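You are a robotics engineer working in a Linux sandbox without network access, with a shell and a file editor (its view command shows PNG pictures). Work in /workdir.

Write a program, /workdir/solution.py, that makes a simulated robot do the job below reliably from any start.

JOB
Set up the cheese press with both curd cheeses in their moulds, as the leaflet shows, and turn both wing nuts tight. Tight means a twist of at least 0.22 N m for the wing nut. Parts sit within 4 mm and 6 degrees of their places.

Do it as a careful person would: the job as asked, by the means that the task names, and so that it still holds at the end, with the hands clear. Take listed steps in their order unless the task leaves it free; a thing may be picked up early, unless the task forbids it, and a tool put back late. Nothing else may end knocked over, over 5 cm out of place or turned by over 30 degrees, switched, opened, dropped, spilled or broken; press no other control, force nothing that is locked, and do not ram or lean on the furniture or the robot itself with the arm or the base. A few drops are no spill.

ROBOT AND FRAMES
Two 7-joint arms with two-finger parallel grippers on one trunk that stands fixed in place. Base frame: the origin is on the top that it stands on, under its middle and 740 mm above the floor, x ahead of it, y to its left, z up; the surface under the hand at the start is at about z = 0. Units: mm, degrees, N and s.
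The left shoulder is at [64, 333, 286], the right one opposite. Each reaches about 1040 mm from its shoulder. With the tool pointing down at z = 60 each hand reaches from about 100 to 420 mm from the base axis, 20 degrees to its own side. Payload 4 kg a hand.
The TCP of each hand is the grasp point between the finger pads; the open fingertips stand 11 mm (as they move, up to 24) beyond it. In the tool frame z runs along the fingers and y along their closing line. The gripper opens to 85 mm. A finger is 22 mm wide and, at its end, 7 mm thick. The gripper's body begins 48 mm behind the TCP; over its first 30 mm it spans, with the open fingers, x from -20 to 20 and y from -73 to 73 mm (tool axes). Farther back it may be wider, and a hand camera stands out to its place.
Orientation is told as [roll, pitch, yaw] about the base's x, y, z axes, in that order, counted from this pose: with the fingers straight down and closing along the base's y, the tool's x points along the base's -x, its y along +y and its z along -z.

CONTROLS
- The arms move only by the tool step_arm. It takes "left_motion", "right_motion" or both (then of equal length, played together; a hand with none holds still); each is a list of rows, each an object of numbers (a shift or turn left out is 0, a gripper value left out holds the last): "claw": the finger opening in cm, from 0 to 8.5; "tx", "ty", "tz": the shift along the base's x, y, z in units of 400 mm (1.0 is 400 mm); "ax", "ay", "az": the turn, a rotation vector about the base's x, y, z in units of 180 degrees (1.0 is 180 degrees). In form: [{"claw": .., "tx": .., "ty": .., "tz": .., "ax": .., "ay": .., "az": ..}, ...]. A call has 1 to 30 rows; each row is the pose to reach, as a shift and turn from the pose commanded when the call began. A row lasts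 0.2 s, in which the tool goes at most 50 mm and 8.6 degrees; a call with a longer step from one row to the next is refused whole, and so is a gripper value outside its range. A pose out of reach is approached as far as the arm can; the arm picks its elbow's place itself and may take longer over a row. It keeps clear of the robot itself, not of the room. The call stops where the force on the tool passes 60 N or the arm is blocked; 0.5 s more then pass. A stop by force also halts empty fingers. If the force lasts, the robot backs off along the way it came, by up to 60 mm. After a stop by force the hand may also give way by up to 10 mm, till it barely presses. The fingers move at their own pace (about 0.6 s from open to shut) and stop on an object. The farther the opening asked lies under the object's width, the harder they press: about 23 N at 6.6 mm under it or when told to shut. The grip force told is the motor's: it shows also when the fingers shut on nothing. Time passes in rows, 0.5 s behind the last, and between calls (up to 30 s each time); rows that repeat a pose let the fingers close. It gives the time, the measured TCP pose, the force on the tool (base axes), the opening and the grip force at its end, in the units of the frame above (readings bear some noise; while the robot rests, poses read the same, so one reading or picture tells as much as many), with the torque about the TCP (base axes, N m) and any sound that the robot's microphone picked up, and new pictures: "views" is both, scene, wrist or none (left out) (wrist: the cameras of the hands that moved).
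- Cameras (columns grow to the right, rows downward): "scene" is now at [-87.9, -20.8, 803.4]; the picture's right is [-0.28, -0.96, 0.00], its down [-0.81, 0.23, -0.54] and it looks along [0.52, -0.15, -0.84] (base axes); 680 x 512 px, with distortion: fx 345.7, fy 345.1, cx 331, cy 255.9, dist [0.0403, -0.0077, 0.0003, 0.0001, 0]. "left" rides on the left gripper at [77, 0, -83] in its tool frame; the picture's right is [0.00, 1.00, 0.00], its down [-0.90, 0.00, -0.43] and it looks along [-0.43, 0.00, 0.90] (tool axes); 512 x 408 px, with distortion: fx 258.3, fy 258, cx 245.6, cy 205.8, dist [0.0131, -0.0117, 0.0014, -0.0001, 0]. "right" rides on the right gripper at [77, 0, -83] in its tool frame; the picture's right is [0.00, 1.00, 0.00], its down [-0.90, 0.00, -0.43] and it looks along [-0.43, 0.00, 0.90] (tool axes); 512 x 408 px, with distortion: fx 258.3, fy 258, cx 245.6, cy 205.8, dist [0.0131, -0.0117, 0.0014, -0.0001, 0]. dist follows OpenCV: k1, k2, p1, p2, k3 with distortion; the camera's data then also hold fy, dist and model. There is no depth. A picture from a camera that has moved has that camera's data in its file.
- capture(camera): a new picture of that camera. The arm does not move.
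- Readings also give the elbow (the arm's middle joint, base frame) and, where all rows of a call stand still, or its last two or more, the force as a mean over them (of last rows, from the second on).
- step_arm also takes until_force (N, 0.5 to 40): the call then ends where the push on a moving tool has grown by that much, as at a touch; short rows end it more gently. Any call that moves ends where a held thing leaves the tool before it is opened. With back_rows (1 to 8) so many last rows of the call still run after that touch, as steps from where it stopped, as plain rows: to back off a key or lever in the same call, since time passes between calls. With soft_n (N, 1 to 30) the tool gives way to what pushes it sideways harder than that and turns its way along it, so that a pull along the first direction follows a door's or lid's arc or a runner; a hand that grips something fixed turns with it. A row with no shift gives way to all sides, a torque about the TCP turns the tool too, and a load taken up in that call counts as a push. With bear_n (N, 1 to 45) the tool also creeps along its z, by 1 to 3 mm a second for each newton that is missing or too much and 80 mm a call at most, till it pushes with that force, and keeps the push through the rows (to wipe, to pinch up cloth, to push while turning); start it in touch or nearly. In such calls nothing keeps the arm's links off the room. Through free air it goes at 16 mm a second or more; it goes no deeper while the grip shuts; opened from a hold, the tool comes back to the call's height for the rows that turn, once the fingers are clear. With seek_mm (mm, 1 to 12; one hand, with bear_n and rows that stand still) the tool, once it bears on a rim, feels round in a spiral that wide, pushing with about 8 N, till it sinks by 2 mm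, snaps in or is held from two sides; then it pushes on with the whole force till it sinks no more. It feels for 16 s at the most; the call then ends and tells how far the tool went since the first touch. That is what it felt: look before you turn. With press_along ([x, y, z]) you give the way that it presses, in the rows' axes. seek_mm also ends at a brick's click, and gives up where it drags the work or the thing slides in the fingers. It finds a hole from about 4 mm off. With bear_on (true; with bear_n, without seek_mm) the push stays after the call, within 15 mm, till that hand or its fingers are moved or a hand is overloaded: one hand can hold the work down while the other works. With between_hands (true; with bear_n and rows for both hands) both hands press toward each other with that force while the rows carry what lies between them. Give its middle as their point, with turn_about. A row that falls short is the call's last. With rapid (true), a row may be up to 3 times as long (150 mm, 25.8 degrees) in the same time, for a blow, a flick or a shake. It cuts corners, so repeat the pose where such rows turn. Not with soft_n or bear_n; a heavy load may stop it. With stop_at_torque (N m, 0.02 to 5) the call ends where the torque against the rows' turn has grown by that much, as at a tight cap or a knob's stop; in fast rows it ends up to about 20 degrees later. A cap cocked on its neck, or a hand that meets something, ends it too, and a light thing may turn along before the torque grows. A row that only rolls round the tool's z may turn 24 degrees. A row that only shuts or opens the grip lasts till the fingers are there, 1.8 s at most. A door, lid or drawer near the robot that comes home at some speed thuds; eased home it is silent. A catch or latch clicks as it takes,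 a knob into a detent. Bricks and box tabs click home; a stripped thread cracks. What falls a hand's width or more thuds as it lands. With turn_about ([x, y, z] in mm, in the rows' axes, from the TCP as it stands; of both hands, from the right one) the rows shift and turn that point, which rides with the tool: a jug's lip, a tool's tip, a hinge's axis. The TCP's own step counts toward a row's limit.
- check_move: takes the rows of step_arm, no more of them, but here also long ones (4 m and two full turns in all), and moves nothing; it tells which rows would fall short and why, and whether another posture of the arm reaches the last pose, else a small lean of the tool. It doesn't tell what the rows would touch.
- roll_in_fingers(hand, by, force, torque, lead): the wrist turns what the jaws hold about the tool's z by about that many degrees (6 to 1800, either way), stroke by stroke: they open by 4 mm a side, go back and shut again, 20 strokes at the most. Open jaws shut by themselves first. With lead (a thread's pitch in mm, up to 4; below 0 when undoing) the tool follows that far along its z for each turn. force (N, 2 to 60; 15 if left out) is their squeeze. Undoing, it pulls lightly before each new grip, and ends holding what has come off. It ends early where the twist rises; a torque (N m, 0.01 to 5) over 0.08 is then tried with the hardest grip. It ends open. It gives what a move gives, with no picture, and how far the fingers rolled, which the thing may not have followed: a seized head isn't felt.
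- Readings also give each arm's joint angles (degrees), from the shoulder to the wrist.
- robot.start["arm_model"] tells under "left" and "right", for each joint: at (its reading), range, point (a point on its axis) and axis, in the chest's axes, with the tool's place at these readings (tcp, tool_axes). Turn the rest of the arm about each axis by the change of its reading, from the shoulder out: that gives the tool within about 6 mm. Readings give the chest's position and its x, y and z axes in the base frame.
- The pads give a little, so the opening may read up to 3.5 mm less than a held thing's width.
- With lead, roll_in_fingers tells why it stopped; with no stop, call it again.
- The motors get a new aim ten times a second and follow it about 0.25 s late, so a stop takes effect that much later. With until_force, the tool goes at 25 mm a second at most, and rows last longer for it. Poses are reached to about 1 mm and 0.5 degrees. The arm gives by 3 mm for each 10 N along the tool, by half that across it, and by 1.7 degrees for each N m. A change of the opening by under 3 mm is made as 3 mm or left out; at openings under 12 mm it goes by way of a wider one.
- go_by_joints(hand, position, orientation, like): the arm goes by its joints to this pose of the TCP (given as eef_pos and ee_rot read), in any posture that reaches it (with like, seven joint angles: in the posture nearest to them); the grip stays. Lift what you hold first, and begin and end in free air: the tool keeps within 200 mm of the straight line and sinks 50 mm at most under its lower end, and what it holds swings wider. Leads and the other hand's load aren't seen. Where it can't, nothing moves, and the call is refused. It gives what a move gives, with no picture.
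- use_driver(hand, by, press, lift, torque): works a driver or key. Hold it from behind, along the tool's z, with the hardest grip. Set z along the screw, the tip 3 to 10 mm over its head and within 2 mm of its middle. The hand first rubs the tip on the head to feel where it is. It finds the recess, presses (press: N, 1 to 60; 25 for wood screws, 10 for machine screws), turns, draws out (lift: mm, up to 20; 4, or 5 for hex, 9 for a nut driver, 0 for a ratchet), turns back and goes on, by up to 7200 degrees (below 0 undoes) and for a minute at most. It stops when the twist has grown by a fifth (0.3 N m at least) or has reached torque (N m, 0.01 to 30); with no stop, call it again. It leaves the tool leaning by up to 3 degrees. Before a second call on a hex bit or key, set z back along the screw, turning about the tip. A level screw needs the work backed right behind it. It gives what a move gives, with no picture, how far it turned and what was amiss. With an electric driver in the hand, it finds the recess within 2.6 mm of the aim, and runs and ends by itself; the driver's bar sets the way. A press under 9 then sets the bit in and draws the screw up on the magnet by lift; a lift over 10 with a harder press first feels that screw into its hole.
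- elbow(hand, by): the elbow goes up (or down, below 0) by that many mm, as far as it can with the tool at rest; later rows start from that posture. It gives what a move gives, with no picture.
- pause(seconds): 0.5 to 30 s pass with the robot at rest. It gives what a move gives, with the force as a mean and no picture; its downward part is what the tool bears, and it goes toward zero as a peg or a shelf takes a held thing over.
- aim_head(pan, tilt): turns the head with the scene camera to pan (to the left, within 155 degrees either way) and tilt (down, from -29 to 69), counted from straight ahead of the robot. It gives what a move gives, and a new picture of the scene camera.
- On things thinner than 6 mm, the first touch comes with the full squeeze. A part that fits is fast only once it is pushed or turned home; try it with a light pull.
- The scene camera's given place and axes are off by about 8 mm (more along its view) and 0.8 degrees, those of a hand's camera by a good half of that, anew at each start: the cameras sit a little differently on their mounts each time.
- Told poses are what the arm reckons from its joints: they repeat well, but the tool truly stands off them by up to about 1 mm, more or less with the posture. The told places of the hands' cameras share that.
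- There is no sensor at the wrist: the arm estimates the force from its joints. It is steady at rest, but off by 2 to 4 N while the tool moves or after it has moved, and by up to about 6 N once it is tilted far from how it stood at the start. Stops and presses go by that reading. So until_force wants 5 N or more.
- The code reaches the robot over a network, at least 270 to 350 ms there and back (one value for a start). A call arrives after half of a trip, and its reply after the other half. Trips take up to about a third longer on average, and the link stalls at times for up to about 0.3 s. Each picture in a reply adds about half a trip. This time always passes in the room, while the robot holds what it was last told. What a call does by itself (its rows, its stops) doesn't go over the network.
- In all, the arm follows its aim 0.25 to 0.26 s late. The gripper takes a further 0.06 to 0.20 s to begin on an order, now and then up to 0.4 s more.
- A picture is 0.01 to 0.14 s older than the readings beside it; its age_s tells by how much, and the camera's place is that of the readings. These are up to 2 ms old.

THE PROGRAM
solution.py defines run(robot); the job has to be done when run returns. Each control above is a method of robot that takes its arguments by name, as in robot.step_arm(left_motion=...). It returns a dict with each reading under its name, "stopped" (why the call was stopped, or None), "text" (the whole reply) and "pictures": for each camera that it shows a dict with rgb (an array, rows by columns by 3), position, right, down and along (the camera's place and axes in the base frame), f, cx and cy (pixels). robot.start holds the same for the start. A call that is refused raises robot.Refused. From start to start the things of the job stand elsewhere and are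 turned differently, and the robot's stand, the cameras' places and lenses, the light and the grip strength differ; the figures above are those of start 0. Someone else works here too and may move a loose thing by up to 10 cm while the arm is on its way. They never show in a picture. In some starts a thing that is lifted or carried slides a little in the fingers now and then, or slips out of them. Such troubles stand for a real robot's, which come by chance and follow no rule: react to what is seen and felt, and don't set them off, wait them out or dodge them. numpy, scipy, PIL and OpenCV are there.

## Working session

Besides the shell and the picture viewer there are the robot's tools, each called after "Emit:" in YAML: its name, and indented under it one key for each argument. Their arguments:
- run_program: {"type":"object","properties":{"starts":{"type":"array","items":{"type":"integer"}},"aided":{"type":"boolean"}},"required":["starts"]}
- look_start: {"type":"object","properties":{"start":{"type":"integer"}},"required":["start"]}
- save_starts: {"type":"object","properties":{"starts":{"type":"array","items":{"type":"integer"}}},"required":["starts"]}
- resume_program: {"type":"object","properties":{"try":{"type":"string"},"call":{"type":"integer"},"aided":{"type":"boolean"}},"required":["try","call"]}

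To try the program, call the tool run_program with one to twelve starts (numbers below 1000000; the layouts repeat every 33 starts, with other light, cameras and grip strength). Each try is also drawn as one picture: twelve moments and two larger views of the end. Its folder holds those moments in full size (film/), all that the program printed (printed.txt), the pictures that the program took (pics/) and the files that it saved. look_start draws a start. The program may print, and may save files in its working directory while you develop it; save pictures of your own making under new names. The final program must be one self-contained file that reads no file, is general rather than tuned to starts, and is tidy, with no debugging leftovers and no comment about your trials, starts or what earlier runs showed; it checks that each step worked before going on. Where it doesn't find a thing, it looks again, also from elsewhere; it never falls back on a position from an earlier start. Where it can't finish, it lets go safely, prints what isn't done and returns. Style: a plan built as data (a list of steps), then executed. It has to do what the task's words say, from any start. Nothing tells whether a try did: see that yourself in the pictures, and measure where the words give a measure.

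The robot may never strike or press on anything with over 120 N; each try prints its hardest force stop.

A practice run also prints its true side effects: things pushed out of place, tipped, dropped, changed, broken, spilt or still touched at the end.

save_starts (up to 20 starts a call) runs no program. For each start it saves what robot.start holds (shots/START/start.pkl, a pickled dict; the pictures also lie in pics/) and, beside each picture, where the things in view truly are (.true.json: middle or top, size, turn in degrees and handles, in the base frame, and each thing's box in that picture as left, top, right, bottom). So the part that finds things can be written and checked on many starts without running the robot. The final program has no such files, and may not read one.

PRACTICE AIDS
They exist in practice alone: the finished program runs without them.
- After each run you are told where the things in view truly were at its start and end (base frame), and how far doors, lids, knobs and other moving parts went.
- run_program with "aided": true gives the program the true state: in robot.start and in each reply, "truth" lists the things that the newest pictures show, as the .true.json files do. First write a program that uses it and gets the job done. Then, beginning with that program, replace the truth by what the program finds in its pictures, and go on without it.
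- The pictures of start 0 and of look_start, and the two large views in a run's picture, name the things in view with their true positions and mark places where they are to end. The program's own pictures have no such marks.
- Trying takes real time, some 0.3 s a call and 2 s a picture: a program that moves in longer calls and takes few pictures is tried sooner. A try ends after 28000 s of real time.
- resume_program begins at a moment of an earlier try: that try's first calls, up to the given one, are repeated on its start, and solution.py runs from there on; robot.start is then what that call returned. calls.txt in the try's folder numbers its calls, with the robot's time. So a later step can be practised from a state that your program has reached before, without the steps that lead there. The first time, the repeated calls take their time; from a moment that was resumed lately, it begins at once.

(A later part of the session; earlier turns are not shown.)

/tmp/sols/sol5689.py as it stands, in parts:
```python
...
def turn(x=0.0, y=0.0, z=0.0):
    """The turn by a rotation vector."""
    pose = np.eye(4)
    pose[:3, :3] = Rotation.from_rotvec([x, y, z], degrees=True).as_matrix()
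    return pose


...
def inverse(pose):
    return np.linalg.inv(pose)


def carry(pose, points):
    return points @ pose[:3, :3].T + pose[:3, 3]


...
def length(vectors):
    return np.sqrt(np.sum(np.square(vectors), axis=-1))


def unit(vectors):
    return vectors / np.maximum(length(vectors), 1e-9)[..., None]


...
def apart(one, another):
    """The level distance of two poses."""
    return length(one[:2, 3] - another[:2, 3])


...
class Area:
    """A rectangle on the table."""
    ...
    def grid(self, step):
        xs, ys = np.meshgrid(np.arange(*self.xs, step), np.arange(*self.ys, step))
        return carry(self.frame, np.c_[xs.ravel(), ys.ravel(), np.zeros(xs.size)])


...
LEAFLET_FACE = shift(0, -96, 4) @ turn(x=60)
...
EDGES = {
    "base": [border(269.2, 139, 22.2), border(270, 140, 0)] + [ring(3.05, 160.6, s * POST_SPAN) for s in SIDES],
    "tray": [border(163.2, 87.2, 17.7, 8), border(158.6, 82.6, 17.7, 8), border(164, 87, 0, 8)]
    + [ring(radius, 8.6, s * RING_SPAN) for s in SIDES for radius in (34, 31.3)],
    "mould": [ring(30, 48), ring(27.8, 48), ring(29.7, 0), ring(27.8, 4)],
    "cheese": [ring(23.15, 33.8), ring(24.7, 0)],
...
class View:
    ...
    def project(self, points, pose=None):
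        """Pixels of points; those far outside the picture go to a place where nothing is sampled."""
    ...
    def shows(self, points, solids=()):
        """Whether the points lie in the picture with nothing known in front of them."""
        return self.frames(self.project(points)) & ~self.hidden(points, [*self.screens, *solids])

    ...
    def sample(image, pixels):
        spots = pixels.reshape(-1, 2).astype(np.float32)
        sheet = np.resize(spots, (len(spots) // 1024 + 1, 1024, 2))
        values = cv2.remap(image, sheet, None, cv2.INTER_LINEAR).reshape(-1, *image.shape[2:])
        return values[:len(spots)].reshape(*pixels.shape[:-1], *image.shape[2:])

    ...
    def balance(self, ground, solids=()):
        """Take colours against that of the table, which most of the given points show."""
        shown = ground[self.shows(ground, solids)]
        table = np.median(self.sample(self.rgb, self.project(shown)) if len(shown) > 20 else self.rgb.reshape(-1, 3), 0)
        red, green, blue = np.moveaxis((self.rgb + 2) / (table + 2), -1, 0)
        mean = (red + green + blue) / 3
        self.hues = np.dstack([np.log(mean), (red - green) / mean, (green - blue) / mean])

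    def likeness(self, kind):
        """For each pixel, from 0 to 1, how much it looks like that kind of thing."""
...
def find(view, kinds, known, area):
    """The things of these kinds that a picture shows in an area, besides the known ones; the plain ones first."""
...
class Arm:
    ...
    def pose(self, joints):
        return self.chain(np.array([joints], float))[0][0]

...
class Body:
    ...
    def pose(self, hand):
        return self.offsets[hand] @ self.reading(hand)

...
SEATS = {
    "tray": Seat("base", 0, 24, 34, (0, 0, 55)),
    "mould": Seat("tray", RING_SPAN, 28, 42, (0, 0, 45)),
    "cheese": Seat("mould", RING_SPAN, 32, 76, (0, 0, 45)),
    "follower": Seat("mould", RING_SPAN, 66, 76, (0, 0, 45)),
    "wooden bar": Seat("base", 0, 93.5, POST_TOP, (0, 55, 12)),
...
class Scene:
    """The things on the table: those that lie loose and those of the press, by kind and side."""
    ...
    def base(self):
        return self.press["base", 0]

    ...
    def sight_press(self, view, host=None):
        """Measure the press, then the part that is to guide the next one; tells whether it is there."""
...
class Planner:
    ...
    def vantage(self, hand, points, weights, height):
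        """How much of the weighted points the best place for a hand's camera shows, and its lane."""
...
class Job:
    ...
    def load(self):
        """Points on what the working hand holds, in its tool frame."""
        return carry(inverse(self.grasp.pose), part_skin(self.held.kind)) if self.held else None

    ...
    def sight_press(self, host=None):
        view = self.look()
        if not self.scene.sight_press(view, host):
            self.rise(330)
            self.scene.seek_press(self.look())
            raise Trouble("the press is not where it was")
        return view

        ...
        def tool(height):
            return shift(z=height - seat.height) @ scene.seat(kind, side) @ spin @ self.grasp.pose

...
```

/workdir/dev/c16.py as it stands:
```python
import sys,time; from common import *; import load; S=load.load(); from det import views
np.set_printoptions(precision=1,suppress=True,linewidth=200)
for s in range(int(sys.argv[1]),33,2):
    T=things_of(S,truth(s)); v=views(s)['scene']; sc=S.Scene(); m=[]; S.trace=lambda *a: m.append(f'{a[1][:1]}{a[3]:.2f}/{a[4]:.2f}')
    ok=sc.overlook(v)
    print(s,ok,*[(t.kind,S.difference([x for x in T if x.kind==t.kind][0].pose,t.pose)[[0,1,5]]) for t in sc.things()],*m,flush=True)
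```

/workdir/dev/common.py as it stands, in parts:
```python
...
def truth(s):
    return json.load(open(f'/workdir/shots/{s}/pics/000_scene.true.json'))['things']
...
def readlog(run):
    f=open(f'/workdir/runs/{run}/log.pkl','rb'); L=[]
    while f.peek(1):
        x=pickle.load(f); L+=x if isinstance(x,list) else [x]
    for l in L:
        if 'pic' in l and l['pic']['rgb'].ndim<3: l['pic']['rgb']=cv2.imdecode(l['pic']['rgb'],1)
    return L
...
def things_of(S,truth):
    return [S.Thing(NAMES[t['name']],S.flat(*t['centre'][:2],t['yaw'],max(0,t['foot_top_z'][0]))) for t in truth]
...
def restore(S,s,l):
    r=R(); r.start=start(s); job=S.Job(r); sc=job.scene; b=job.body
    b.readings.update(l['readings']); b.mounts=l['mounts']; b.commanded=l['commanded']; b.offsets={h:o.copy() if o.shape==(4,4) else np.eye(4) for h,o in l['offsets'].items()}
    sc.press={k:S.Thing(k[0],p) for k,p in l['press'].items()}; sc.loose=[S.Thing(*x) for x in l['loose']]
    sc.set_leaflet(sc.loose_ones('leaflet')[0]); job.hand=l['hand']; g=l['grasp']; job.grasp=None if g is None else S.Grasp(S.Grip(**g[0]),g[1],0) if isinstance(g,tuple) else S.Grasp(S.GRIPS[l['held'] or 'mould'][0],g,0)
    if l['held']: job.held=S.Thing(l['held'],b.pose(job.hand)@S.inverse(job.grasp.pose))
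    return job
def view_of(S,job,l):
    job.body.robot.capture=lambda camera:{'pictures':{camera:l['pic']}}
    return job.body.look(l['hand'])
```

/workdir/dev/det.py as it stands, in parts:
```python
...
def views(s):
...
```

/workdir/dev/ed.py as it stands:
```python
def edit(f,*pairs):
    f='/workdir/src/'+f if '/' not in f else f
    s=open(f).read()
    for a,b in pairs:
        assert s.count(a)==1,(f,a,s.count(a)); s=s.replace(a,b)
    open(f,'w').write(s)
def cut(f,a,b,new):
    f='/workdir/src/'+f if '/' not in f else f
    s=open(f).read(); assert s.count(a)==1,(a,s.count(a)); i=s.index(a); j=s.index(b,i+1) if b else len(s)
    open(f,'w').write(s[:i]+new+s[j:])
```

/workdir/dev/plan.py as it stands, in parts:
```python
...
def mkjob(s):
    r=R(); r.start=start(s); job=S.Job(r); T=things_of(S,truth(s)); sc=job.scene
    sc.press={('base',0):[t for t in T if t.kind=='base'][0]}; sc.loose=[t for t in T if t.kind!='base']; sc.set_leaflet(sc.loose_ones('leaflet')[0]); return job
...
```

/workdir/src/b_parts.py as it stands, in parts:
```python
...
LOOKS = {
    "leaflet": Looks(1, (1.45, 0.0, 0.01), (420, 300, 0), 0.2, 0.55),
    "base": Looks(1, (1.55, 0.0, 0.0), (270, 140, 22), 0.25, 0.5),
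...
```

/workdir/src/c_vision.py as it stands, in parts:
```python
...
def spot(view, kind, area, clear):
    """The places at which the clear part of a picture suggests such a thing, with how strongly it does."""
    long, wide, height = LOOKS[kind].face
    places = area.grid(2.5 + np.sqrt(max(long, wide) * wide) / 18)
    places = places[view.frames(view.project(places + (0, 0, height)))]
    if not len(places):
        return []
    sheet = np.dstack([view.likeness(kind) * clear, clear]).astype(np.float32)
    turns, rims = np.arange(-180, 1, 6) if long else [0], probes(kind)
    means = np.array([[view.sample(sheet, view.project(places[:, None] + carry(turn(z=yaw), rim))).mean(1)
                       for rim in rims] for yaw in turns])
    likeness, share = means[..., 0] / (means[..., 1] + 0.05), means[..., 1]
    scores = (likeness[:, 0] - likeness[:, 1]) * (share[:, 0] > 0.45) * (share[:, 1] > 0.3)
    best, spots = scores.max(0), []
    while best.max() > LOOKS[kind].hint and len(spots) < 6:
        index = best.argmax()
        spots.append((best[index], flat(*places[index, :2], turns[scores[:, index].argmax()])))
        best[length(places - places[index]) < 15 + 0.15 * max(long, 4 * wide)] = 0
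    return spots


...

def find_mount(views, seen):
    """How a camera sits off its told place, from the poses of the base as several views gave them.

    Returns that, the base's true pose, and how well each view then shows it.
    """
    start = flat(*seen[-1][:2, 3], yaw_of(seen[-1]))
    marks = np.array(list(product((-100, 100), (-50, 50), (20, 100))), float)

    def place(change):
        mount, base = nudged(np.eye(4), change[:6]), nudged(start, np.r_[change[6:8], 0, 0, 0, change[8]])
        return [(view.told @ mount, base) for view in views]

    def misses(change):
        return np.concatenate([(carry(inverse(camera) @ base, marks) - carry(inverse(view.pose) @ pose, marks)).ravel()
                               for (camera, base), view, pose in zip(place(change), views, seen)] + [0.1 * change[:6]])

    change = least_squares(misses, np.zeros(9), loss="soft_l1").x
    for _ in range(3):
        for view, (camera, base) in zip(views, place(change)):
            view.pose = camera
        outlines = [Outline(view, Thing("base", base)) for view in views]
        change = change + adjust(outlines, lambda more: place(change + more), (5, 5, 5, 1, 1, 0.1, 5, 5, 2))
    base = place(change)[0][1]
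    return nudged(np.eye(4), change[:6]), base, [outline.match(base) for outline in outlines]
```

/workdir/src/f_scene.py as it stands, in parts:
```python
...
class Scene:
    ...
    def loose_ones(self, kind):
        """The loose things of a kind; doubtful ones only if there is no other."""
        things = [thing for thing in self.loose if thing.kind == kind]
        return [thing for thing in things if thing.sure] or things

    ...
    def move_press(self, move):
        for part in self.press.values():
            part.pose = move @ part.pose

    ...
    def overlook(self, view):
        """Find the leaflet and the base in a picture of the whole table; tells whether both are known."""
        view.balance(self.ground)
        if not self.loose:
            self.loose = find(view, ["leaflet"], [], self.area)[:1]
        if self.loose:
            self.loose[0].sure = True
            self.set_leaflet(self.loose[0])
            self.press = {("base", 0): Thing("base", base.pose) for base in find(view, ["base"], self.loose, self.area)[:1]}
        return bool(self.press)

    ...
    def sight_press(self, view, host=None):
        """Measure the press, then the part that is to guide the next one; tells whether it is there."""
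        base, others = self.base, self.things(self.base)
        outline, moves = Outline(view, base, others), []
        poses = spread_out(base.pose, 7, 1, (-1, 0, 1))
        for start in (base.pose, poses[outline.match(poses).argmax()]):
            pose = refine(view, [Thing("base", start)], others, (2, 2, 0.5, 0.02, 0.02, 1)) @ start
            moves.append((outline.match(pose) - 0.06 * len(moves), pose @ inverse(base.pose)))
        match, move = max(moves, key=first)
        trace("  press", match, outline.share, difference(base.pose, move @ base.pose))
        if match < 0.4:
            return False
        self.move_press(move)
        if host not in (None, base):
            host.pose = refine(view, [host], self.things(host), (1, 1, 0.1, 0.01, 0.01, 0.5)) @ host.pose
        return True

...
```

View /workdir/v/c9.png

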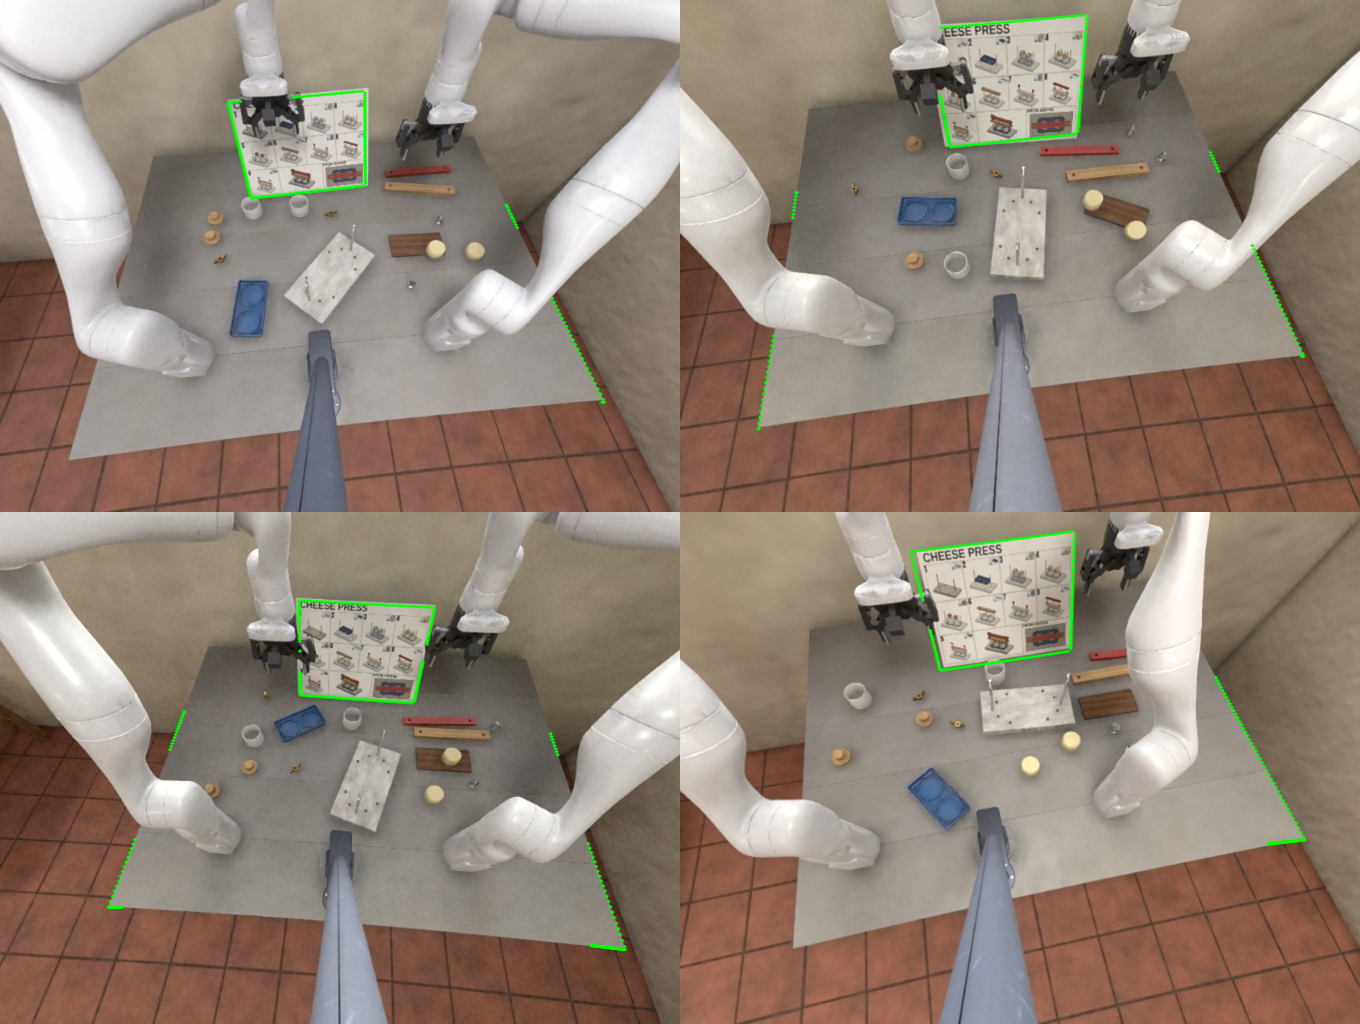

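```bash
cd /workdir/dev; python3 - <<'E'
from ed import *
edit('c_vision.py',('''    best, spots = scores.max(0), []
''','''    if kind == "leaflet":
        scores *= [unit(view.eye - places)[:, :2] @ turn(z=yaw)[:2, 1] < -0.35 for yaw in turns]
    best, spots = scores.max(0), []
'''))
edit('b_parts.py',('(420, 300, 0), 0.2, 0.55','(420, 300, 0), 0.2, 0.45'))
edit('f_scene.py',('''        if match < 0.4:
            return False
        self.move_press(move)''','''        if match < 0.55:
            return False
        self.move_press(move)'''))
E
(python3 c16.py 0 > /tmp/a.txt & python3 c16.py 1 > /tmp/b.txt; wait); sort -n /tmp/a.txt /tmp/b.txt | cut -c1-150
```

```text
0 True ('base', array([ 4.7, 13.2,  0.2])) ('leaflet', array([ 7.2, 11.7, -0.1])) l0.79/0.81 l0.56/0.69 l0.35/0.58 l0.29/0.75 l0.11/0.90 l0.09/0.77 b0
1 True ('base', array([ 11.6,  13.6, 179.4])) ('leaflet', array([17.4, 10. , -1.1])) l0.86/0.73 l0.45/0.81 l0.21/0.86 l0.13/1.00 l0.10/0.87 l0.06/0.73
2 True ('base', array([ 12.3,   2.1, 180. ])) ('leaflet', array([13.9,  3.8,  1.1])) l0.88/0.89 l0.27/0.73 l0.22/0.62 l0.10/0.99 l0.08/0.56 l0.04/0.68
3 True ('base', array([   3.5,   11.7, -179.7])) ('leaflet', array([12. ,  5. ,  3.1])) l0.76/0.90 l0.27/0.72 l0.21/0.70 l0.19/0.54 l0.12/0.79 l0.09/0
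4 True ('base', array([  1.2,  -2.5, 179.5])) ('leaflet', array([ 0.8, -3.8, -0.8])) l0.88/0.77 l0.34/0.82 l0.31/0.91 l0.25/0.86 l0.09/0.94 l0.03/0.61
5 True ('base', array([-19.8,   3. ,   0.7])) ('leaflet', array([-18.5,  11.8,   0.9])) l0.81/0.90 l0.20/0.83 l0.19/0.48 l0.18/0.88 b0.72/1.00 b0.12/0
6 True ('base', array([ 10. ,   4.3, 179.2])) ('leaflet', array([17. ,  7.6, -0.6])) l0.55/0.91 l0.39/0.81 l0.39/0.77 l0.34/0.86 l0.24/0.74 l0.20/1.00
7 True ('base', array([ 8.9, 13.3, -0.1])) ('leaflet', array([ 8.3, 11.8, -0. ])) l0.86/0.90 l0.23/0.83 l0.18/0.70 l0.11/0.67 l0.09/1.00 l0.06/0.62 b0
8 True ('base', array([-5.9, -2.6, -0.3])) ('leaflet', array([-14. ,  -1.5,  -0.8])) l0.86/0.84 l0.57/0.71 l0.11/0.91 l0.11/0.96 l0.09/0.89 l0.07/0.91
9 True ('base', array([-7.,  6., -0.])) ('leaflet', array([-7. ,  9.4, -0.3])) l0.90/0.92 l0.33/0.84 l0.30/0.83 l0.19/0.83 l0.11/1.00 l0.05/0.61 b0.78
10 True ('base', array([ 8.2, -1.7, -0.7])) ('leaflet', array([14.6, -8.6, -2.5])) l0.70/0.71 l0.35/0.72 l0.14/0.73 l0.13/0.90 l0.09/0.90 l0.00/0.53 b
11 True ('base', array([18.7, -9. , -1. ])) ('leaflet', array([ 16.6, -13.5,  -0.5])) l0.85/0.90 l0.20/0.76 l0.14/0.71 l0.09/0.80 l0.07/0.85 l0.06/0.8
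12 True ('base', array([ 5.5, -5. , -0.5])) ('leaflet', array([ 4.2, -5.4,  0.6])) l0.89/0.77 l0.51/0.83 l0.34/0.85 l0.18/0.52 l0.16/0.77 l0.12/1.00 b
13 True ('base', array([11.7,  2.6,  0. ])) ('leaflet', array([8.6, 8. , 0.8])) l0.77/0.91 l0.18/0.61 l0.17/1.00 l0.13/0.64 l0.09/0.85 l0.03/0.48 b0.7
14 True ('base', array([  8.2,  14.9, 179.7])) ('leaflet', array([ 8.9, 18.7, -0.5])) l0.76/0.73 l0.32/0.70 l0.22/0.64 l0.10/0.59 l0.05/0.50 l0.03/0.9
15 True ('base', array([-4.3,  3.2, -0.4])) ('leaflet', array([-1.8, -0.4, -0.5])) l0.86/0.81 l0.52/0.84 l0.41/0.88 l0.29/0.90 l0.28/0.92 l0.11/0.99 b
16 True ('base', array([  -9.5,    4.2, -179.1])) ('leaflet', array([-6.8,  8. ,  0.1])) l0.85/0.67 l0.22/0.85 l0.14/0.78 l0.11/0.87 l0.10/0.98 l0.07/
17 True ('base', array([7.7, 8.1, 1.6])) ('leaflet', array([ 6.6, 13.1,  1.3])) l0.90/0.89 l0.37/0.85 l0.28/0.79 l0.15/0.98 l0.13/0.92 l0.06/0.93 b0.7
18 True ('base', array([ -3.1,  -4.4, 179.5])) ('leaflet', array([-5.2, -5.8, -0.3])) l0.90/0.78 l0.49/0.89 l0.25/0.74 l0.23/0.90 l0.13/0.93 l0.13/0.6
19 True ('base', array([  10.4,    7.6, -180. ])) ('leaflet', array([13.9,  4.6, -0.9])) l0.65/0.79 l0.36/0.66 l0.29/0.77 l0.25/0.92 l0.17/0.63 l0.06/
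20 True ('base', array([  5. ,   5.9, 179.5])) ('leaflet', array([ 6.8,  3.7, -2.2])) l0.86/0.79 l0.45/0.88 l0.31/0.73 l0.23/0.92 l0.16/0.96 l0.09/0.6
21 True ('base', array([   7.1,    0.8, -179.8])) ('leaflet', array([5. , 5.3, 0.5])) l0.86/0.92 l0.40/0.91 l0.34/0.85 l0.07/0.71 l0.04/1.00 l0.03/0.6
22 True ('base', array([14.3, -3.2, -0.5])) ('leaflet', array([ 20.6, -11.3,  -0.8])) l0.69/0.83 l0.52/0.69 l0.35/0.74 l0.22/0.66 l0.20/0.47 l0.09/0.6
23 True ('base', array([-2.3, -1.7,  1.1])) ('leaflet', array([2.4, 0.3, 1.1])) l0.87/0.89 l0.31/0.58 l0.28/0.85 l0.24/0.74 l0.12/0.60 l0.05/0.89 b0.6
24 True ('base', array([ -0.9,  12.7, 179.9])) ('leaflet', array([-1.6, 11.7, -0.2])) l0.87/0.90 l0.31/0.58 l0.17/0.84 l0.14/0.99 l0.09/0.59 l0.06/0.5
25 True ('base', array([ -5.5, -11.9,  -1. ])) ('leaflet', array([ -6.5, -15.8,  -0.7])) l0.84/0.96 l0.44/0.71 l0.22/0.97 l0.17/0.67 l0.14/0.58 l0.12/
26 True ('base', array([11.4,  1.7,  0.2])) ('leaflet', array([13.8,  0.8,  1.9])) l0.85/0.89 l0.24/0.66 l0.13/0.86 l0.13/0.56 l-0.00/0.83 l-0.03/0.47
27 True ('base', array([  5.9, -14.5,  -0.4])) ('leaflet', array([ 15.2, -21.9,   3.5])) l0.70/0.86 l0.39/0.83 l0.35/0.75 l0.34/0.56 l0.32/0.89 l0.02/
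28 True ('base', array([-17.2, -12.6, 179.7])) ('leaflet', array([-23.2, -11.8,   0.2])) l0.80/0.76 l0.23/0.80 l0.17/0.79 l0.17/0.96 l0.09/0.87 l0.06/
29 True ('base', array([ 3. , 14.8,  1.1])) ('leaflet', array([ 5.1, 20.7,  0.5])) l0.88/0.89 l0.25/0.92 l0.22/0.66 l0.16/0.87 l0.05/0.83 l0.04/0.61 b
30 True ('base', array([30.3, -6.3,  0.4])) ('leaflet', array([37.5, -8. ,  1. ])) l0.64/0.89 l0.48/0.83 l0.28/0.86 l0.11/0.82 l0.04/0.96 l0.04/0.58 b
31 True ('base', array([8.7, 2.4, 0.7])) ('leaflet', array([18.2,  1.1,  2.3])) l0.81/0.88 l0.12/0.56 l0.11/0.80 l0.06/0.65 l0.05/0.52 b0.73/1.00 b0.3
32 True ('base', array([-1.1, 11.3, -0.1])) ('leaflet', array([-584.4, -296.5,  -90. ])) l0.61/0.73 l0.60/0.94 l0.34/0.66 l0.18/0.61 l0.10/0.74 l0.10/
```

```bash
cd /workdir/dev; cat > c17.py <<'E'
import sys,time; from common import *; import load; S=load.load(); from det import views; from mont import mont
np.set_printoptions(precision=2,suppress=True,linewidth=200); ims=[]
for s in range(int(sys.argv[1]),33,2):
    v=views(s)['scene']; sc=S.Scene(); v.balance(sc.ground); T=[t for t in things_of(S,truth(s)) if t.kind=='leaflet'][0]
    c=[]; S.trace=lambda *a: c.append(a); poses=[]
    _j=S.judged
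    def j(view,kind,pose,match): poses.append((match,pose)); return _j(view,kind,pose,match)
    S.judged=j; S.find(v,['leaflet'],[],sc.area); S.judged=_j
    pts=np.array([(x,y,0) for x in range(-190,191,20) for y in range(20,290,20)],float); row=[]
    for m,p in sorted(poses,key=lambda x:-x[0])[:3]:
        q=S.carry(p@S.LEAFLET_FACE,pts); q=q[v.shows(q)]
        row.append(f"{'T' if S.apart(p,T.pose)<45 else 'f'} m{m:.2f} e{S.length(v.sample(v.ridges,v.project(q))).mean():.2f} c{v.sample(v.likeness('leaflet').astype(np.float32),v.project(q)).mean():.2f} |")
    print(s,*row)
E
(python3 c17.py 0 > /tmp/a.txt & python3 c17.py 1 > /tmp/b.txt; wait); sort -n /tmp/a.txt /tmp/b.txt | cut -c1-150
```

```text
0 T m0.79 e0.45 c0.64 | f m0.56 e0.06 c0.55 | f m0.35 e0.12 c0.03 |
1 T m0.86 e0.48 c0.69 | f m0.45 e0.13 c0.29 | f m0.21 e0.40 c0.43 |
2 T m0.88 e0.47 c0.40 | f m0.27 e0.19 c0.10 | f m0.22 e0.14 c0.66 |
3 T m0.76 e0.46 c0.54 | f m0.27 e0.29 c0.34 | f m0.21 e0.14 c0.53 |
4 T m0.88 e0.47 c0.68 | f m0.34 e0.09 c0.47 | f m0.31 e0.39 c0.45 |
5 T m0.81 e0.49 c0.41 | f m0.20 e0.11 c0.25 | f m0.19 e0.22 c0.47 |
6 T m0.55 e0.52 c0.68 | f m0.39 e0.06 c0.51 | f m0.39 e0.35 c0.40 |
7 T m0.86 e0.49 c0.62 | f m0.23 e0.16 c0.07 | f m0.18 e0.30 c0.43 |
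8 T m0.86 e0.49 c0.63 | f m0.57 e0.06 c0.46 | f m0.11 e0.31 c0.50 |
9 T m0.90 e0.47 c0.63 | f m0.33 e0.41 c0.39 | f m0.30 e0.09 c0.61 |
10 T m0.70 e0.46 c0.52 | f m0.35 e0.05 c0.67 | f m0.14 e0.30 c0.12 |
11 T m0.85 e0.43 c0.59 | f m0.20 e0.32 c0.49 | f m0.14 e0.13 c0.69 |
12 T m0.89 e0.46 c0.69 | f m0.51 e0.08 c0.35 | f m0.34 e0.33 c0.38 |
13 T m0.77 e0.48 c0.70 | f m0.18 e0.23 c0.37 | f m0.17 e0.34 c0.51 |
14 T m0.76 e0.46 c0.53 | f m0.32 e0.30 c0.35 | f m0.22 e0.22 c0.29 |
15 T m0.86 e0.49 c0.67 | f m0.52 e0.08 c0.45 | f m0.41 e0.09 c0.46 |
16 T m0.85 e0.48 c0.55 | f m0.22 e0.21 c0.06 | f m0.14 e0.07 c0.69 |
17 T m0.90 e0.44 c0.63 | f m0.37 e0.34 c0.36 | f m0.28 e0.13 c0.41 |
18 T m0.90 e0.47 c0.68 | f m0.49 e0.09 c0.40 | f m0.25 e0.31 c0.32 |
19 T m0.65 e0.47 c0.60 | f m0.36 e0.39 c0.44 | f m0.29 e0.10 c0.59 |
20 T m0.86 e0.45 c0.71 | f m0.45 e0.06 c0.47 | f m0.31 e0.39 c0.50 |
21 T m0.86 e0.42 c0.64 | f m0.40 e0.09 c0.37 | f m0.34 e0.37 c0.41 |
22 T m0.69 e0.51 c0.64 | f m0.52 e0.02 c0.55 | f m0.35 e0.40 c0.43 |
23 T m0.87 e0.47 c0.64 | f m0.31 e0.10 c0.64 | f m0.28 e0.17 c0.50 |
24 T m0.87 e0.49 c0.61 | f m0.31 e0.08 c0.09 | f m0.17 e0.17 c0.48 |
25 T m0.84 e0.46 c0.67 | f m0.44 e0.08 c0.53 | f m0.22 e0.37 c0.51 |
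26 T m0.85 e0.48 c0.59 | f m0.24 e0.11 c0.53 | f m0.13 e0.35 c0.38 |
27 T m0.70 e0.49 c0.70 | f m0.39 e0.12 c0.52 | f m0.35 e0.39 c0.49 |
28 T m0.80 e0.47 c0.41 | f m0.23 e0.38 c0.38 | f m0.17 e0.23 c0.06 |
29 T m0.88 e0.47 c0.60 | f m0.25 e0.15 c0.35 | f m0.22 e0.22 c0.30 |
30 T m0.64 e0.47 c0.68 | f m0.48 e0.08 c0.42 | f m0.28 e0.14 c0.47 |
31 T m0.81 e0.50 c0.48 | f m0.12 e0.12 c0.42 | f m0.11 e0.15 c0.50 |
32 f m0.61 e0.09 c0.59 | T m0.60 e0.49 c0.65 | f m0.34 e0.37 c0.33 |
```

```bash
cd /workdir/dev; python3 - <<'E'
from ed import *
edit('f_scene.py',('''            self.loose = find(view, ["leaflet"], [], self.area)[:1]
''','''            self.loose = [sheet for sheet in find(view, ["leaflet"], [], self.area) if is_printed(view, sheet)][:1]
'''))
edit('c_vision.py',('def find_mount(','''def is_printed(view, leaflet):
    """Whether what was taken for the leaflet is full of drawings, which a corner of the table is not."""
    points = carry(leaflet.pose, Area(LEAFLET_FACE, (-190, 191), (20, 290)).grid(20))
    return length(view.sample(view.ridges, view.project(points[view.shows(points)]))).mean() > 0.25


def find_mount('''))
E
(python3 c16.py 0 > /tmp/a.txt & python3 c16.py 1 > /tmp/b.txt; wait); sort -n /tmp/a.txt /tmp/b.txt | cut -c1-95 | awk '{print $1,$2,$(NF-4),$(NF-3),$(NF-2),$(NF-1)}' | tr '\n' ';'
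cat > r6.py <<'E'
import sys,time; from common import *; import load; S=load.load(); from plan import mkjob
for s in range(int(sys.argv[1]),33,2):
    job=mkjob(s); leaflet=job.scene.loose_ones('leaflet')[0]; rim=S.carry(leaflet.pose,S.EDGES['leaflet'][0][:,0]); w=np.exp(-rim[:,2]/100)
    print(s,round(w.sum()),[(h[0],round(g),l and round(l.cost,1)) for h in S.HANDS for z in (300,) for g,l in [job.planner.vantage(h,rim,w,z)]],flush=True)
E
sed -i 's/^import sys,time; from common import \*; import load; S=load.load()$/import sys,time; from common import *; import load; S=load.load()/' plan.py; (python3 r6.py 0 > /tmp/a.txt & python3 r6.py 1 > /tmp/b.txt; wait); sort -n /tmp/a.txt /tmp/b.txt | sed 's/np.float64//g'
```

```text
0 True 7.2, 11.7, -0.1])) l0.79/0.81;1 True array([17.4, 10. , -1.1]));2 True ('leaflet', array([13.9, 3.8, 1.1]));3 True , 5. , 3.1]));4 True array([ 0.8, -3.8, -0.8]));5 True ('leaflet', array([-18.5, 11.8, 0.9]));6 True array([17. , 7.6, -0.6]));7 True 11.8, -0. ])) l0.86/0.90;8 True array([-14. , -1.5, -0.8]));9 True , 9.4, -0.3])) l0.90/0.92;10 True array([14.6, -8.6, -2.5])) l0.70/0.71;11 True array([ 16.6, -13.5, -0.5]));12 True 4.2, -5.4, 0.6])) l0.89/0.77;13 True 8. , 0.8])) l0.77/0.91;14 True array([ 8.9, 18.7, -0.5]));15 True array([-1.8, -0.4, -0.5])) l0.86/0.81;16 True array([-6.8, 8. , 0.1]));17 True 6.6, 13.1, 1.3])) l0.90/0.89;18 True ('leaflet', array([-5.2, -5.8, -0.3]));19 True ('leaflet', array([13.9, 4.6, -0.9]));20 True array([ 6.8, 3.7, -2.2]));21 True array([5. , 5.3, 0.5]));22 True array([ 20.6, -11.3, -0.8]));23 True array([2.4, 0.3, 1.1])) l0.87/0.89;24 True ('leaflet', array([-1.6, 11.7, -0.2]));25 True array([ -6.5, -15.8, -0.7]));26 True array([13.8, 0.8, 1.9])) l0.85/0.89;27 True array([ 15.2, -21.9, 3.5]));28 True ('leaflet',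 array([-23.2, -11.8, 0.2]));29 True 5.1, 20.7, 0.5])) l0.88/0.89;30 True , 1. ])) l0.64/0.89;31 True array([18.2, 1.1, 2.3])) l0.81/0.88;32 True array([-16.8, 21. , -0.7]));0 88 [('l', 27, (0.6)), ('r', 46, (0.9))]
1 88 [('l', 39, (0.6)), ('r', 38, (0.7))]
2 88 [('l', 39, (0.8)), ('r', 56, (0.5))]
3 88 [('l', 40, (1.5)), ('r', 57, (0.4))]
4 88 [('l', 44, (0.5)), ('r', 50, (0.9))]
5 88 [('l', 39, (0.8)), ('r', 56, (0.4))]
6 88 [('l', 42, (0.8)), ('r', 47, (1.1))]
7 88 [('l', 40, (0.8)), ('r', 56, (0.5))]
8 88 [('l', 29, (0.5)), ('r', 46, (0.9))]
9 88 [('l', 44, (0.6)), ('r', 50, (0.8))]
10 88 [('l', 45, (0.5)), ('r', 49, (0.7))]
11 88 [('l', 46, (0.9)), ('r', 55, (0.5))]
12 88 [('l', 36, (0.5)), ('r', 38, (0.9))]
13 88 [('l', 55, (0.5)), ('r', 47, (0.9))]
14 88 [('l', 57, (0.4)), ('r', 39, (0.8))]
15 88 [('l', 37, (0.6)), ('r', 39, (0.9))]
16 88 [('l', 54, (0.6)), ('r', 32, (0.6))]
17 88 [('l', 43, (0.6)), ('r', 48, (1.0))]
18 88 [('l', 38, (0.6)), ('r', 45, (1.2))]
19 88 [('l', 43, (0.6)), ('r', 49, (1.0))]
20 88 [('l', 37, (0.5)), ('r', 46, (1.2))]
21 88 [('l', 38, (0.5)), ('r', 38, (0.9))]
22 88 [('l', 39, (0.6)), ('r', 47, (0.9))]
23 88 [('l', 40, (1.6)), ('r', 56, (0.4))]
24 88 [('l', 40, (0.8)), ('r', 55, (0.5))]
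25 88 [('l', 35, (0.5)), ('r', 48, (0.8))]
26 88 [('l', 46, (0.9)), ('r', 56, (0.5))]
27 88 [('l', 40, (0.9)), ('r', 49, (1.0))]
28 88 [('l', 39, (0.6)), ('r', 38, (0.7))]
29 88 [('l', 40, (1.5)), ('r', 56, (0.4))]
30 88 [('l', 42, (0.8)), ('r', 52, (0.7))]
31 88 [('l', 46, (1.0)), ('r', 56, (0.4))]
32 88 [('l', 38, (0.5)), ('r', 48, (0.8))]
```

```bash
cd /workdir/runs; grep -n "seek press" */trace.txt | head; grep -n -B6 -A6 "seek press" 014_start5/trace.txt | cut -c1-150 | head -60
```

```text
014_start5/trace.txt:439:596   seek press 0
014_start5/trace.txt:449:603   seek press 0
014_start5/trace.txt:459:611   seek press 0
433-592   truly held [-61.17   0.31  20.69] 8
434-592   held red bar [0.52 0.66] [ 0.07  1.17  6.33  0.07  6.89 -1.2 ]
435-592   press 0.33 0.35 [ 7.29 -7.82 -0.01  0.    0.    0.49]
436-596 picture 88 call 259
437-596   truly held [-61.6    0.11  20.55] 8
438-596   held red bar [0.71 0.66] [-0.22 -0.02  0.04  0.05  0.37  0.02]
439:596   seek press 0
440-596   press 0.37 0.37 [ 7.92 -8.41 -0.03  0.    0.    0.46]
441-596 TROUBLE set the red bar in its place the press is not where it was
442-599 picture 89 call 262
443-599   truly held [-60.5    0.41  20.75] 1
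444-599   held red bar [0.71 0.66] [ 0.2   0.03 -0.15 -0.02 -0.48 -0.04]
445-599   press 0.32 0.43 [-3.09 -6.95 -0.01 -0.    0.    1.41]
446-603 picture 90 call 264
447-603   truly held [-60.6    0.09  20.28] 1
448-603   held red bar [0.71 0.66] [-0.27 -0.02  0.24  0.03  0.49  0.01]
449:603   seek press 0
450-603   press 0.38 0.47 [ 5.31 -7.38 -0.08 -0.   -0.    0.66]
451-603 TROUBLE set the red bar in its place the press is not where it was
452-608 picture 91 call 267
453-608   truly held [-60.99   0.42  20.68] 1
454-608   held red bar [0.71 0.66] [ 0.28 -0.   -0.17 -0.   -0.44  0.02]
455-608   press 0.33 0.43 [-5.65 -4.31  0.01 -0.    0.    1.33]
456-611 picture 92 call 269
457-611   truly held [-60.65   0.31  20.35] 1
458-611   held red bar [0.72 0.67] [-0.08 -0.02  0.24  0.02  0.65 -0.03]
459:611   seek press 0
460-611   press 0.43 0.47 [ 4.44 -8.05 -0.11 -0.    0.    0.6 ]
461-611 TROUBLE set the red bar in its place the press is not where it was
462-616 picture 93 call 272
463-616   truly held [-61.07   0.59  20.69] 0
464-616   held red bar [0.72 0.67] [ 0.09  0.03 -0.03 -0.05 -0.55  0.04]
465-616   press 0.68 0.43 [-4.08 -3.54  0.06 -0.    0.   -0.11]
```

```bash
cd /workdir/dev; cat > moves.py <<'E'
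import sys; from common import *
np.set_printoptions(precision=0,suppress=True,linewidth=200)
for run in sys.argv[1:]:
    s=int(run.split('start')[1]); L=readlog(run); known={}
    for t in truth(s%33): known.setdefault(t['name'],[]).append(t)
    for i,l in enumerate(L):
        for t in l.get('truth') or []:
            c=np.array(t['centre']); K=known.setdefault(t['name'],[])
            if c[2]>(30 if 'base' not in t['name'] else 90) and 'leaflet' not in t['name']: continue
            d=[np.linalg.norm(c[:2]-k['centre'][:2]) for k in K]
            if not d or min(d)>6:
                k=K[int(np.argmin(d))] if d else t; print(run,i,round(l['readings']['time']),t['name'],c,'from',k['centre'],round(min(d+[999])),'yaw',t['yaw'],k['yaw'],'tilt',t['tilt']); K.append(t)
E
python3 moves.py 004_start1 008_start27 009_start27 009_start21 013_start0 013_start1 013_start2 014_start0 014_start2 014_start5 014_start11 014_start23 014_start25 2>&1 | cut -c1-170
```

```text
Traceback (most recent call last):
  File "/workdir/dev/moves.py", line 7, in <module>
    for t in l.get('truth') or []:
             ^^^^^
AttributeError: 'tuple' object has no attribute 'get'
```

```bash
cd /workdir/dev; python3 moves.py 008_start27 009_start27 009_start21 013_start0 013_start1 013_start2 014_start0 014_start2 014_start5 014_start11 014_start23 014_start25 2>&1 | cut -c1-170; cat ../runs/004_start1/printed.txt | head -30
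```

```text
008_start27 11 78 cheese mould [470. 181.  24.] from [503.0, 94.0, 24.0] 93 yaw -50.0 -50.0 tilt 0
009_start27 5 41 whey tray [345. 270.   9.] from [370.0, 191.0, 9.0] 83 yaw -98.0 -99.0 tilt 0
013_start0 41 299 curd cheese [ 370. -601.   17.] from [297.0, -584.0, 23.0] 75 yaw 123.0 -82.0 tilt 0
013_start0 63 458 curd cheese [250. -89.  17.] from [297.0, -584.0, 23.0] 497 yaw -147.0 -82.0 tilt 0
013_start1 33 247 curd cheese [ 540. -260.   17.] from [542.0, -198.0, 17.0] 62 yaw -112.0 -112.0 tilt 0
013_start1 44 315 curd cheese [ 549. -181.   17.] from [542.0, -198.0, 17.0] 18 yaw -108.0 -112.0 tilt 0
014_start11 49 419 wooden follower [401. 398.  14.] from [467.0, 428.0, 14.0] 72 yaw -126.0 -127.0 tilt 0
{'name': 'cheese press base', 'centre': [497.0, 1.0, 80.0], 'size': [270.0, 140.0, 161.0], 'yaw': 95.0, 'tilt': 0, 'foot_top_z': [0.0, 161.0]}
move right [ 400. -400.  300.] None -> [ 399.2 -400.6  300.3] [0.1, -0.2, -0.1] [-70.8, 35.0, -94.9, 99.7, 35.0, 84.6, 151.1] F [-0.1, 1.3, -1.9] w 85.3 None
move left [400. 200. 300.] [0, 0, 60] -> [400.2 200.3 300.5] [-0.2, 0.0, 60.3] [2.2, 9.7, -21.8, 97.9, 3.8, 72.9, 94.9] F [2.1, 1.5, 1.5] w 85.3 None
move left [425.5 287.7 101.3] [0, 25, 60] -> [425.6 287.3 100.7] [0.1, 25.1, 59.9] [-22.9, 37.5, -19.9, 106.0, -10.2, 53.7, 132.6] F [-0.1, 0.8, 0.6] w 85.3 None
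move left [402.3 247.5 115.6] [0, 0, 60] -> [402.5 247.3 116.1] [0.1, 0.1, 59.9] [8.2, 22.8, -6.7, 119.7, 4.1, 37.9, 102.5] F [0.7, 1.0, 1.6] w 85.3 None
move left [359.9 174.  103.5] [0, -35, 60] -> [359.9 173.7 103.3] [0.0, -35.2, 59.7] [72.0, 34.7, 22.5, 120.2, 28.9, 44.9, 44.8] F [0.5, 1.8, 0.7] w 85.3 None
move left [359.9 173.7 230. ] None -> [359.8 173.9 230.6] [-0.1, -34.8, 59.8] [73.4, 18.7, 23.0, 112.1, 27.7, 66.4, 54.7] F [0.4, 1.0, 0.9] w 85.3 None
move left [582.7 254.9 230. ] [0, 25, 60] -> [582.8 255.1 229.4] [0.3, 24.6, 59.8] [-4.9, 43.1, -2.8, 62.2, -18.4, 88.9, 125.6] F [-0.3, 3.0, 1.6] w 85.3 None
move left [582.7 254.9  86.3] [0, 25, 60] -> [583.  254.6  86.4] [0.0, 25.0, 60.1] [-5.4, 52.0, -3.0, 72.8, -19.6, 70.6, 132.2] F [-0.7, 1.3, -0.1] w 85.3 None
move left [565.8 225.7 103.5] [0, 0, 60] -> [565.3 225.5 103.4] [-0.1, -0.1, 60.0] [16.0, 39.8, 7.3, 88.9, -6.0, 51.5, 113.3] F [0.4, -0.2, 0.7] w 85.3 None
move left [530.  163.6 103.7] [0, -35, 60] -> [540.8 176.4 126.8] [-2.0, -27.6, 61.0] [52.2, 40.0, 28.6, 96.5, 13.5, 46.1, 80.4] F [9.9, 25.7, 36.6] w 85.3 None
move left [540.8 176.4 230. ] None -> [529.9 164.5 206.9] [-0.2, -34.6, 60.1] [60.6, 36.5, 33.9, 90.7, 17.6, 60.1, 78.9] F [-0.1, 0.4, -0.6] w 85.3 None
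move left [368.7 509.  230. ] [0, 25, 60] -> [368.3 508.9 230.2] [0.1, 24.6, 60.1] [-17.6, 29.4, 31.3, 91.2, -19.4, 88.4, 173.5] F [0.9, 0.8, 0.3] w 85.3 None
move left [368.7 509.   56.3] [0, 25, 60] -> [368.7 508.8  55.5] [0.1, 25.2, 60.0] [-40.3, 43.9, -3.4, 100.2, -8.1, 59.7, 163.0] F [0.8, 0.6, 0.4] w 85.3 None
move left [356.1 487.1  75.5] [0, 0, 60] -> [356.2 487.   76.2] [-0.1, -0.3, 60.1] [-29.1, 26.3, -1.3, 125.7, 1.4, 27.6, 146.6] F [0.4, 0.5, 1.7] w 85.3 None
move left [324.7 432.7  83.9] [0, -35, 60] -> [340.4 457.4  80.3] [0.2, -19.0, 59.7] [16.2, 23.6, 34.2, 144.7, 15.4, 2.1, 119.1] F [0.9, 1.5, 0.6] w 85.3 None
move left [340.4 457.4 230. ] None -> [339.3 456.9 230.7] [0.2, -18.9, 59.7] [31.6, -5.3, 39.1, 129.6, 26.0, 45.7, 111.1] F [2.1, 0.7, -0.3] w 85.3 None
move left [565.8 389.1 230. ] [0, 25, 60] -> [565.6 389.8 230.3] [0.2, 24.6, 60.2] [-4.3, 45.1, 27.7, 61.4, -32.2, 99.0, 149.2] F [0.0, 1.1, 0.4] w 85.3 None
move left [565.8 389.1  36.3] [0, 25, 60] -> [566.1 389.2  35.4] [-0.1, 25.1, 60.0] [-4.7, 58.7, 24.7, 72.8, -37.2, 77.2, 158.9] F [-0.3, 1.0, 1.4] w 85.3 None
move left [556.3 372.7  56.9] [0, 0, 60] -> [556.7 372.5  57.3] [-0.2, 0.2, 60.1] [15.6, 45.9, 34.0, 95.5, -32.5, 48.9, 152.1] F [-0.1, 0.9, 0.5] w 85.3 None
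move left [508.  352.8  71.5] [0, -35, 10] -> [507.7 352.   70.9] [0.3, -35.1, 9.7] [16.7, 34.5, 20.0, 139.7, 7.3, -27.3, 159.2] F [1.5, 0.0, -1.9] w 85.3 None
move left [400. 350. 300.] [0, 0, 60] -> [400.2 350.6 300.2] [0.2, -0.2, 60.1] [21.1, 5.5, 27.2, 102.6, -2.4, 72.6, 126.7] F [0.0, 0.7, 1.4] w 85.3 None
move right [ 400. -400.  300.] [0, 0, 0] -> [ 399.9 -400.2  300.2] [0.0, -0.2, -0.1] [-70.5, 35.0, -94.8, 99.6, 35.0, 84.7, 151.0] F [-0.1, 0.3, -1.5] w 85.3 None
move right [ 463.6 -420.    39.3] [0, 25, 0] -> [ 464.2 -419.7   40. ] [0.0, 25.3, 0.0] [-38.9, 68.5, -60.6, 83.9, 49.3, 87.1, 150.0] F [-1.1, 0.8, -1.2] w 85.3 None
move right [ 444.6 -420.    59.9] [0, 0, 0] -> [ 444.7 -420.3   58.5] [0.0, 0.0, 0.1] [-54.0, 55.8, -67.0, 113.8, 63.1, 58.6, 135.2] F [0.6, 0.8, -1.3] w 85.3 None
move right [ 388.4 -420.    74.5] [0, -35, 0] -> [ 402.6 -419.7   70.7] [0.2, -25.8, -0.1] [-69.2, 51.5, -70.3, 144.9, 114.4, 42.5, 90.1] F [1.4, -0.5, -2.7] w 85.3 None
move right [ 402.6 -419.7  230. ] None -> [ 403.2 -419.1  230.5] [0.1, -25.8, -0.1] [-94.8, 38.6, -107.0, 129.8, 58.3, 48.4, 136.8] F [0.7, 0.2, -0.4] w 85.3 None
move right [ 575.4 -198.   230. ] [0, 25, 0] -> [ 575.1 -199.3  230.5] [0.1, 25.0, 0.1] [-2.2, 63.4, -58.8, 36.5, 37.0, 116.5, 148.0] F [-2.2, 1.6, -1.0] w 85.3 None
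move right [ 575.4 -198.    69.3] [0, 25, 0] -> [ 575.4 -197.    69. ] [0.1, 25.0, 0.1] [-5.9, 73.0, -56.6, 50.6, 40.6, 97.7, 145.2] F [-0.2, 0.0, -0.5] w 85.3 None
move right [ 545.9 -198.    87.5] [0, 0, 0] -> [ 545.7 -198.9   87.2] [0.0, -0.2, 0.0] [-16.7, 55.5, -59.1, 91.1, 51.8, 64.2, 124.5] F [1.6, -1.1, -1.9] w 85.3 None
```

```bash
cd /workdir/dev; cat > c18.py <<'E'
import sys,time; from common import *; import load; S=load.load()
np.set_printoptions(precision=2,suppress=True,linewidth=200)
for run in sys.argv[1:]:
  s=int(run.split('start')[1]); L=readlog(run)
  for i,l in enumerate(L):
    if not l['held']: continue
    job=restore(S,s,l); v=view_of(S,job,l); sc=job.scene; kind=l['held']; job.held.pose=v.tool@S.inverse(job.grasp.pose)
    if abs(job.held.pose[2,3]-S.SEATS[kind].entry-8)>2.5 or S.apart(job.held.pose,sc.base.pose)>110: continue
    v.screens+=job.held.solids; out=[]; S.trace=lambda *a: out.append(a[1:]); sc.sight_press(v)
    print(run,i,kind,*[np.round(x,2) for x in out[0]],flush=True)
E
python3 c18.py 014_start0 014_start2 013_start1
```

```text
014_start0 19 tray 0.64 0.21 [ 0.08 -0.33  0.04  0.   -0.   -0.01]
014_start0 26 mould 0.75 0.59 [ 0.1   0.16 -0.04  0.   -0.01 -0.01]
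014_start0 33 mould 0.78 0.34 [ 0.08  0.02 -0.13  0.   -0.   -0.04]
014_start0 40 cheese 0.81 0.35 [-0.33 -0.16  0.42  0.   -0.   -0.01]
014_start0 47 cheese 0.87 0.61 [ 0.08  0.01  0.18  0.   -0.   -0.06]
014_start0 54 follower 0.79 0.66 [ 0.12  0.43 -0.06  0.   -0.01 -0.01]
014_start0 61 follower 0.77 0.39 [-0.55 -0.16 -0.14  0.   -0.    0.05]
014_start0 67 wooden bar 0.87 0.29 [-0.    0.48 -0.15  0.   -0.   -0.06]
014_start0 73 spring 0.85 0.52 [ 0.02  0.06 -0.17  0.   -0.   -0.07]
014_start0 79 spring 0.86 0.41 [-0.01 -0.17  0.17 -0.   -0.    0.03]
014_start0 85 red bar 0.86 0.32 [-0.06 -0.06  0.02  0.   -0.   -0.07]
014_start0 91 wing nut 0.9 0.28 [-0.05 -0.3  -0.01  0.    0.    0.01]
014_start0 97 wing nut 0.86 0.32 [-0.16  0.48 -0.    0.    0.    0.16]
014_start2 16 tray 0.68 0.14 [-0.34  0.05  0.02 -0.   -0.    0.05]
014_start2 23 mould 0.82 0.56 [ 0.05 -0.07  0.2  -0.   -0.01 -0.  ]
014_start2 30 mould 0.83 0.32 [-0.38 -0.25  0.01 -0.    0.   -0.01]
014_start2 37 cheese 0.83 0.67 [ 0.21  0.32  0.35 -0.    0.01  0.  ]
014_start2 44 cheese 0.84 0.37 [ 0.07 -0.13  0.08 -0.    0.   -0.04]
014_start2 51 follower 0.84 0.52 [ 0.38  0.18  0.25 -0.    0.    0.02]
014_start2 58 follower 0.81 0.67 [ 0.19 -0.1  -0.14  0.   -0.   -0.01]
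014_start2 64 wooden bar 0.88 0.29 [-0.26  0.12  0.05  0.    0.   -0.01]
014_start2 70 spring 0.87 0.3 [-0.24 -0.08 -0.15  0.   -0.    0.11]
014_start2 71 spring 0.86 0.31 [-0.04 -0.04 -0.08 -0.    0.   -0.16]
014_start2 77 spring 0.87 0.51 [ 0.02  0.21 -0.05 -0.   -0.   -0.03]
014_start2 83 red bar 0.87 0.32 [-0.1  -0.25 -0.09 -0.    0.    0.03]
014_start2 89 wing nut 0.9 0.42 [-0.12 -0.13 -0.07 -0.    0.   -0.2 ]
014_start2 95 wing nut 0.85 0.33 [ 0.51 -0.36 -0.11 -0.   -0.   -0.02]
013_start1 16 tray 0.83 0.18 [ 0.15 -0.23 -0.06  0.   -0.   -0.04]
013_start1 23 mould 0.86 0.57 [ 0.05 -0.06 -0.01 -0.01  0.   -0.02]
013_start1 30 mould 0.84 0.54 [ 0.12 -0.31  0.04  0.01  0.    0.02]
013_start1 39 cheese 0.82 0.44 [-0.13 -0.35  0.26 -0.    0.   -0.05]
013_start1 50 cheese 0.87 0.61 [ 0.02 -0.07  0.05  0.01  0.   -0.01]
013_start1 57 follower 0.8 0.5 [-0.13 -0.03 -0.12 -0.    0.    0.01]
013_start1 64 follower 0.8 0.44 [ 0.27  0.16  0.05  0.    0.   -0.  ]
013_start1 70 wooden bar 0.88 0.31 [ 0.1   0.27  0.02  0.    0.   -0.  ]
013_start1 75 spring 0.8 0.67 [ 1.25 -0.07  0.35  0.   -0.   -0.26]
013_start1 76 spring 0.83 0.62 [-0.02  0.22  0.14 -0.    0.   -0.  ]
013_start1 82 spring 0.84 0.34 [-0.06 -0.17 -0.07  0.   -0.   -0.03]
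013_start1 87 red bar 0.71 0.27 [-0.52 -0.44  0.    0.   -0.    0.1 ]
013_start1 88 red bar 0.87 0.31 [ 0.07  0.15 -0.02 -0.   -0.    0.1 ]
013_start1 93 wing nut 0.88 0.4 [-0.23 -0.02 -0.22  0.    0.    0.02]
013_start1 94 wing nut 0.87 0.41 [-0.15 -0.06  0.08 -0.    0.   -0.06]
013_start1 96 wing nut 0.87 0.41 [-0.3   0.23 -0.02  0.    0.   -0.11]
013_start1 98 wing nut 0.87 0.4 [-0.34  0.45 -0.09 -0.    0.   -0.03]
013_start1 104 wing nut 0.81 0.48 [-0.09 -0.12  0.07  0.   -0.    0.08]
```

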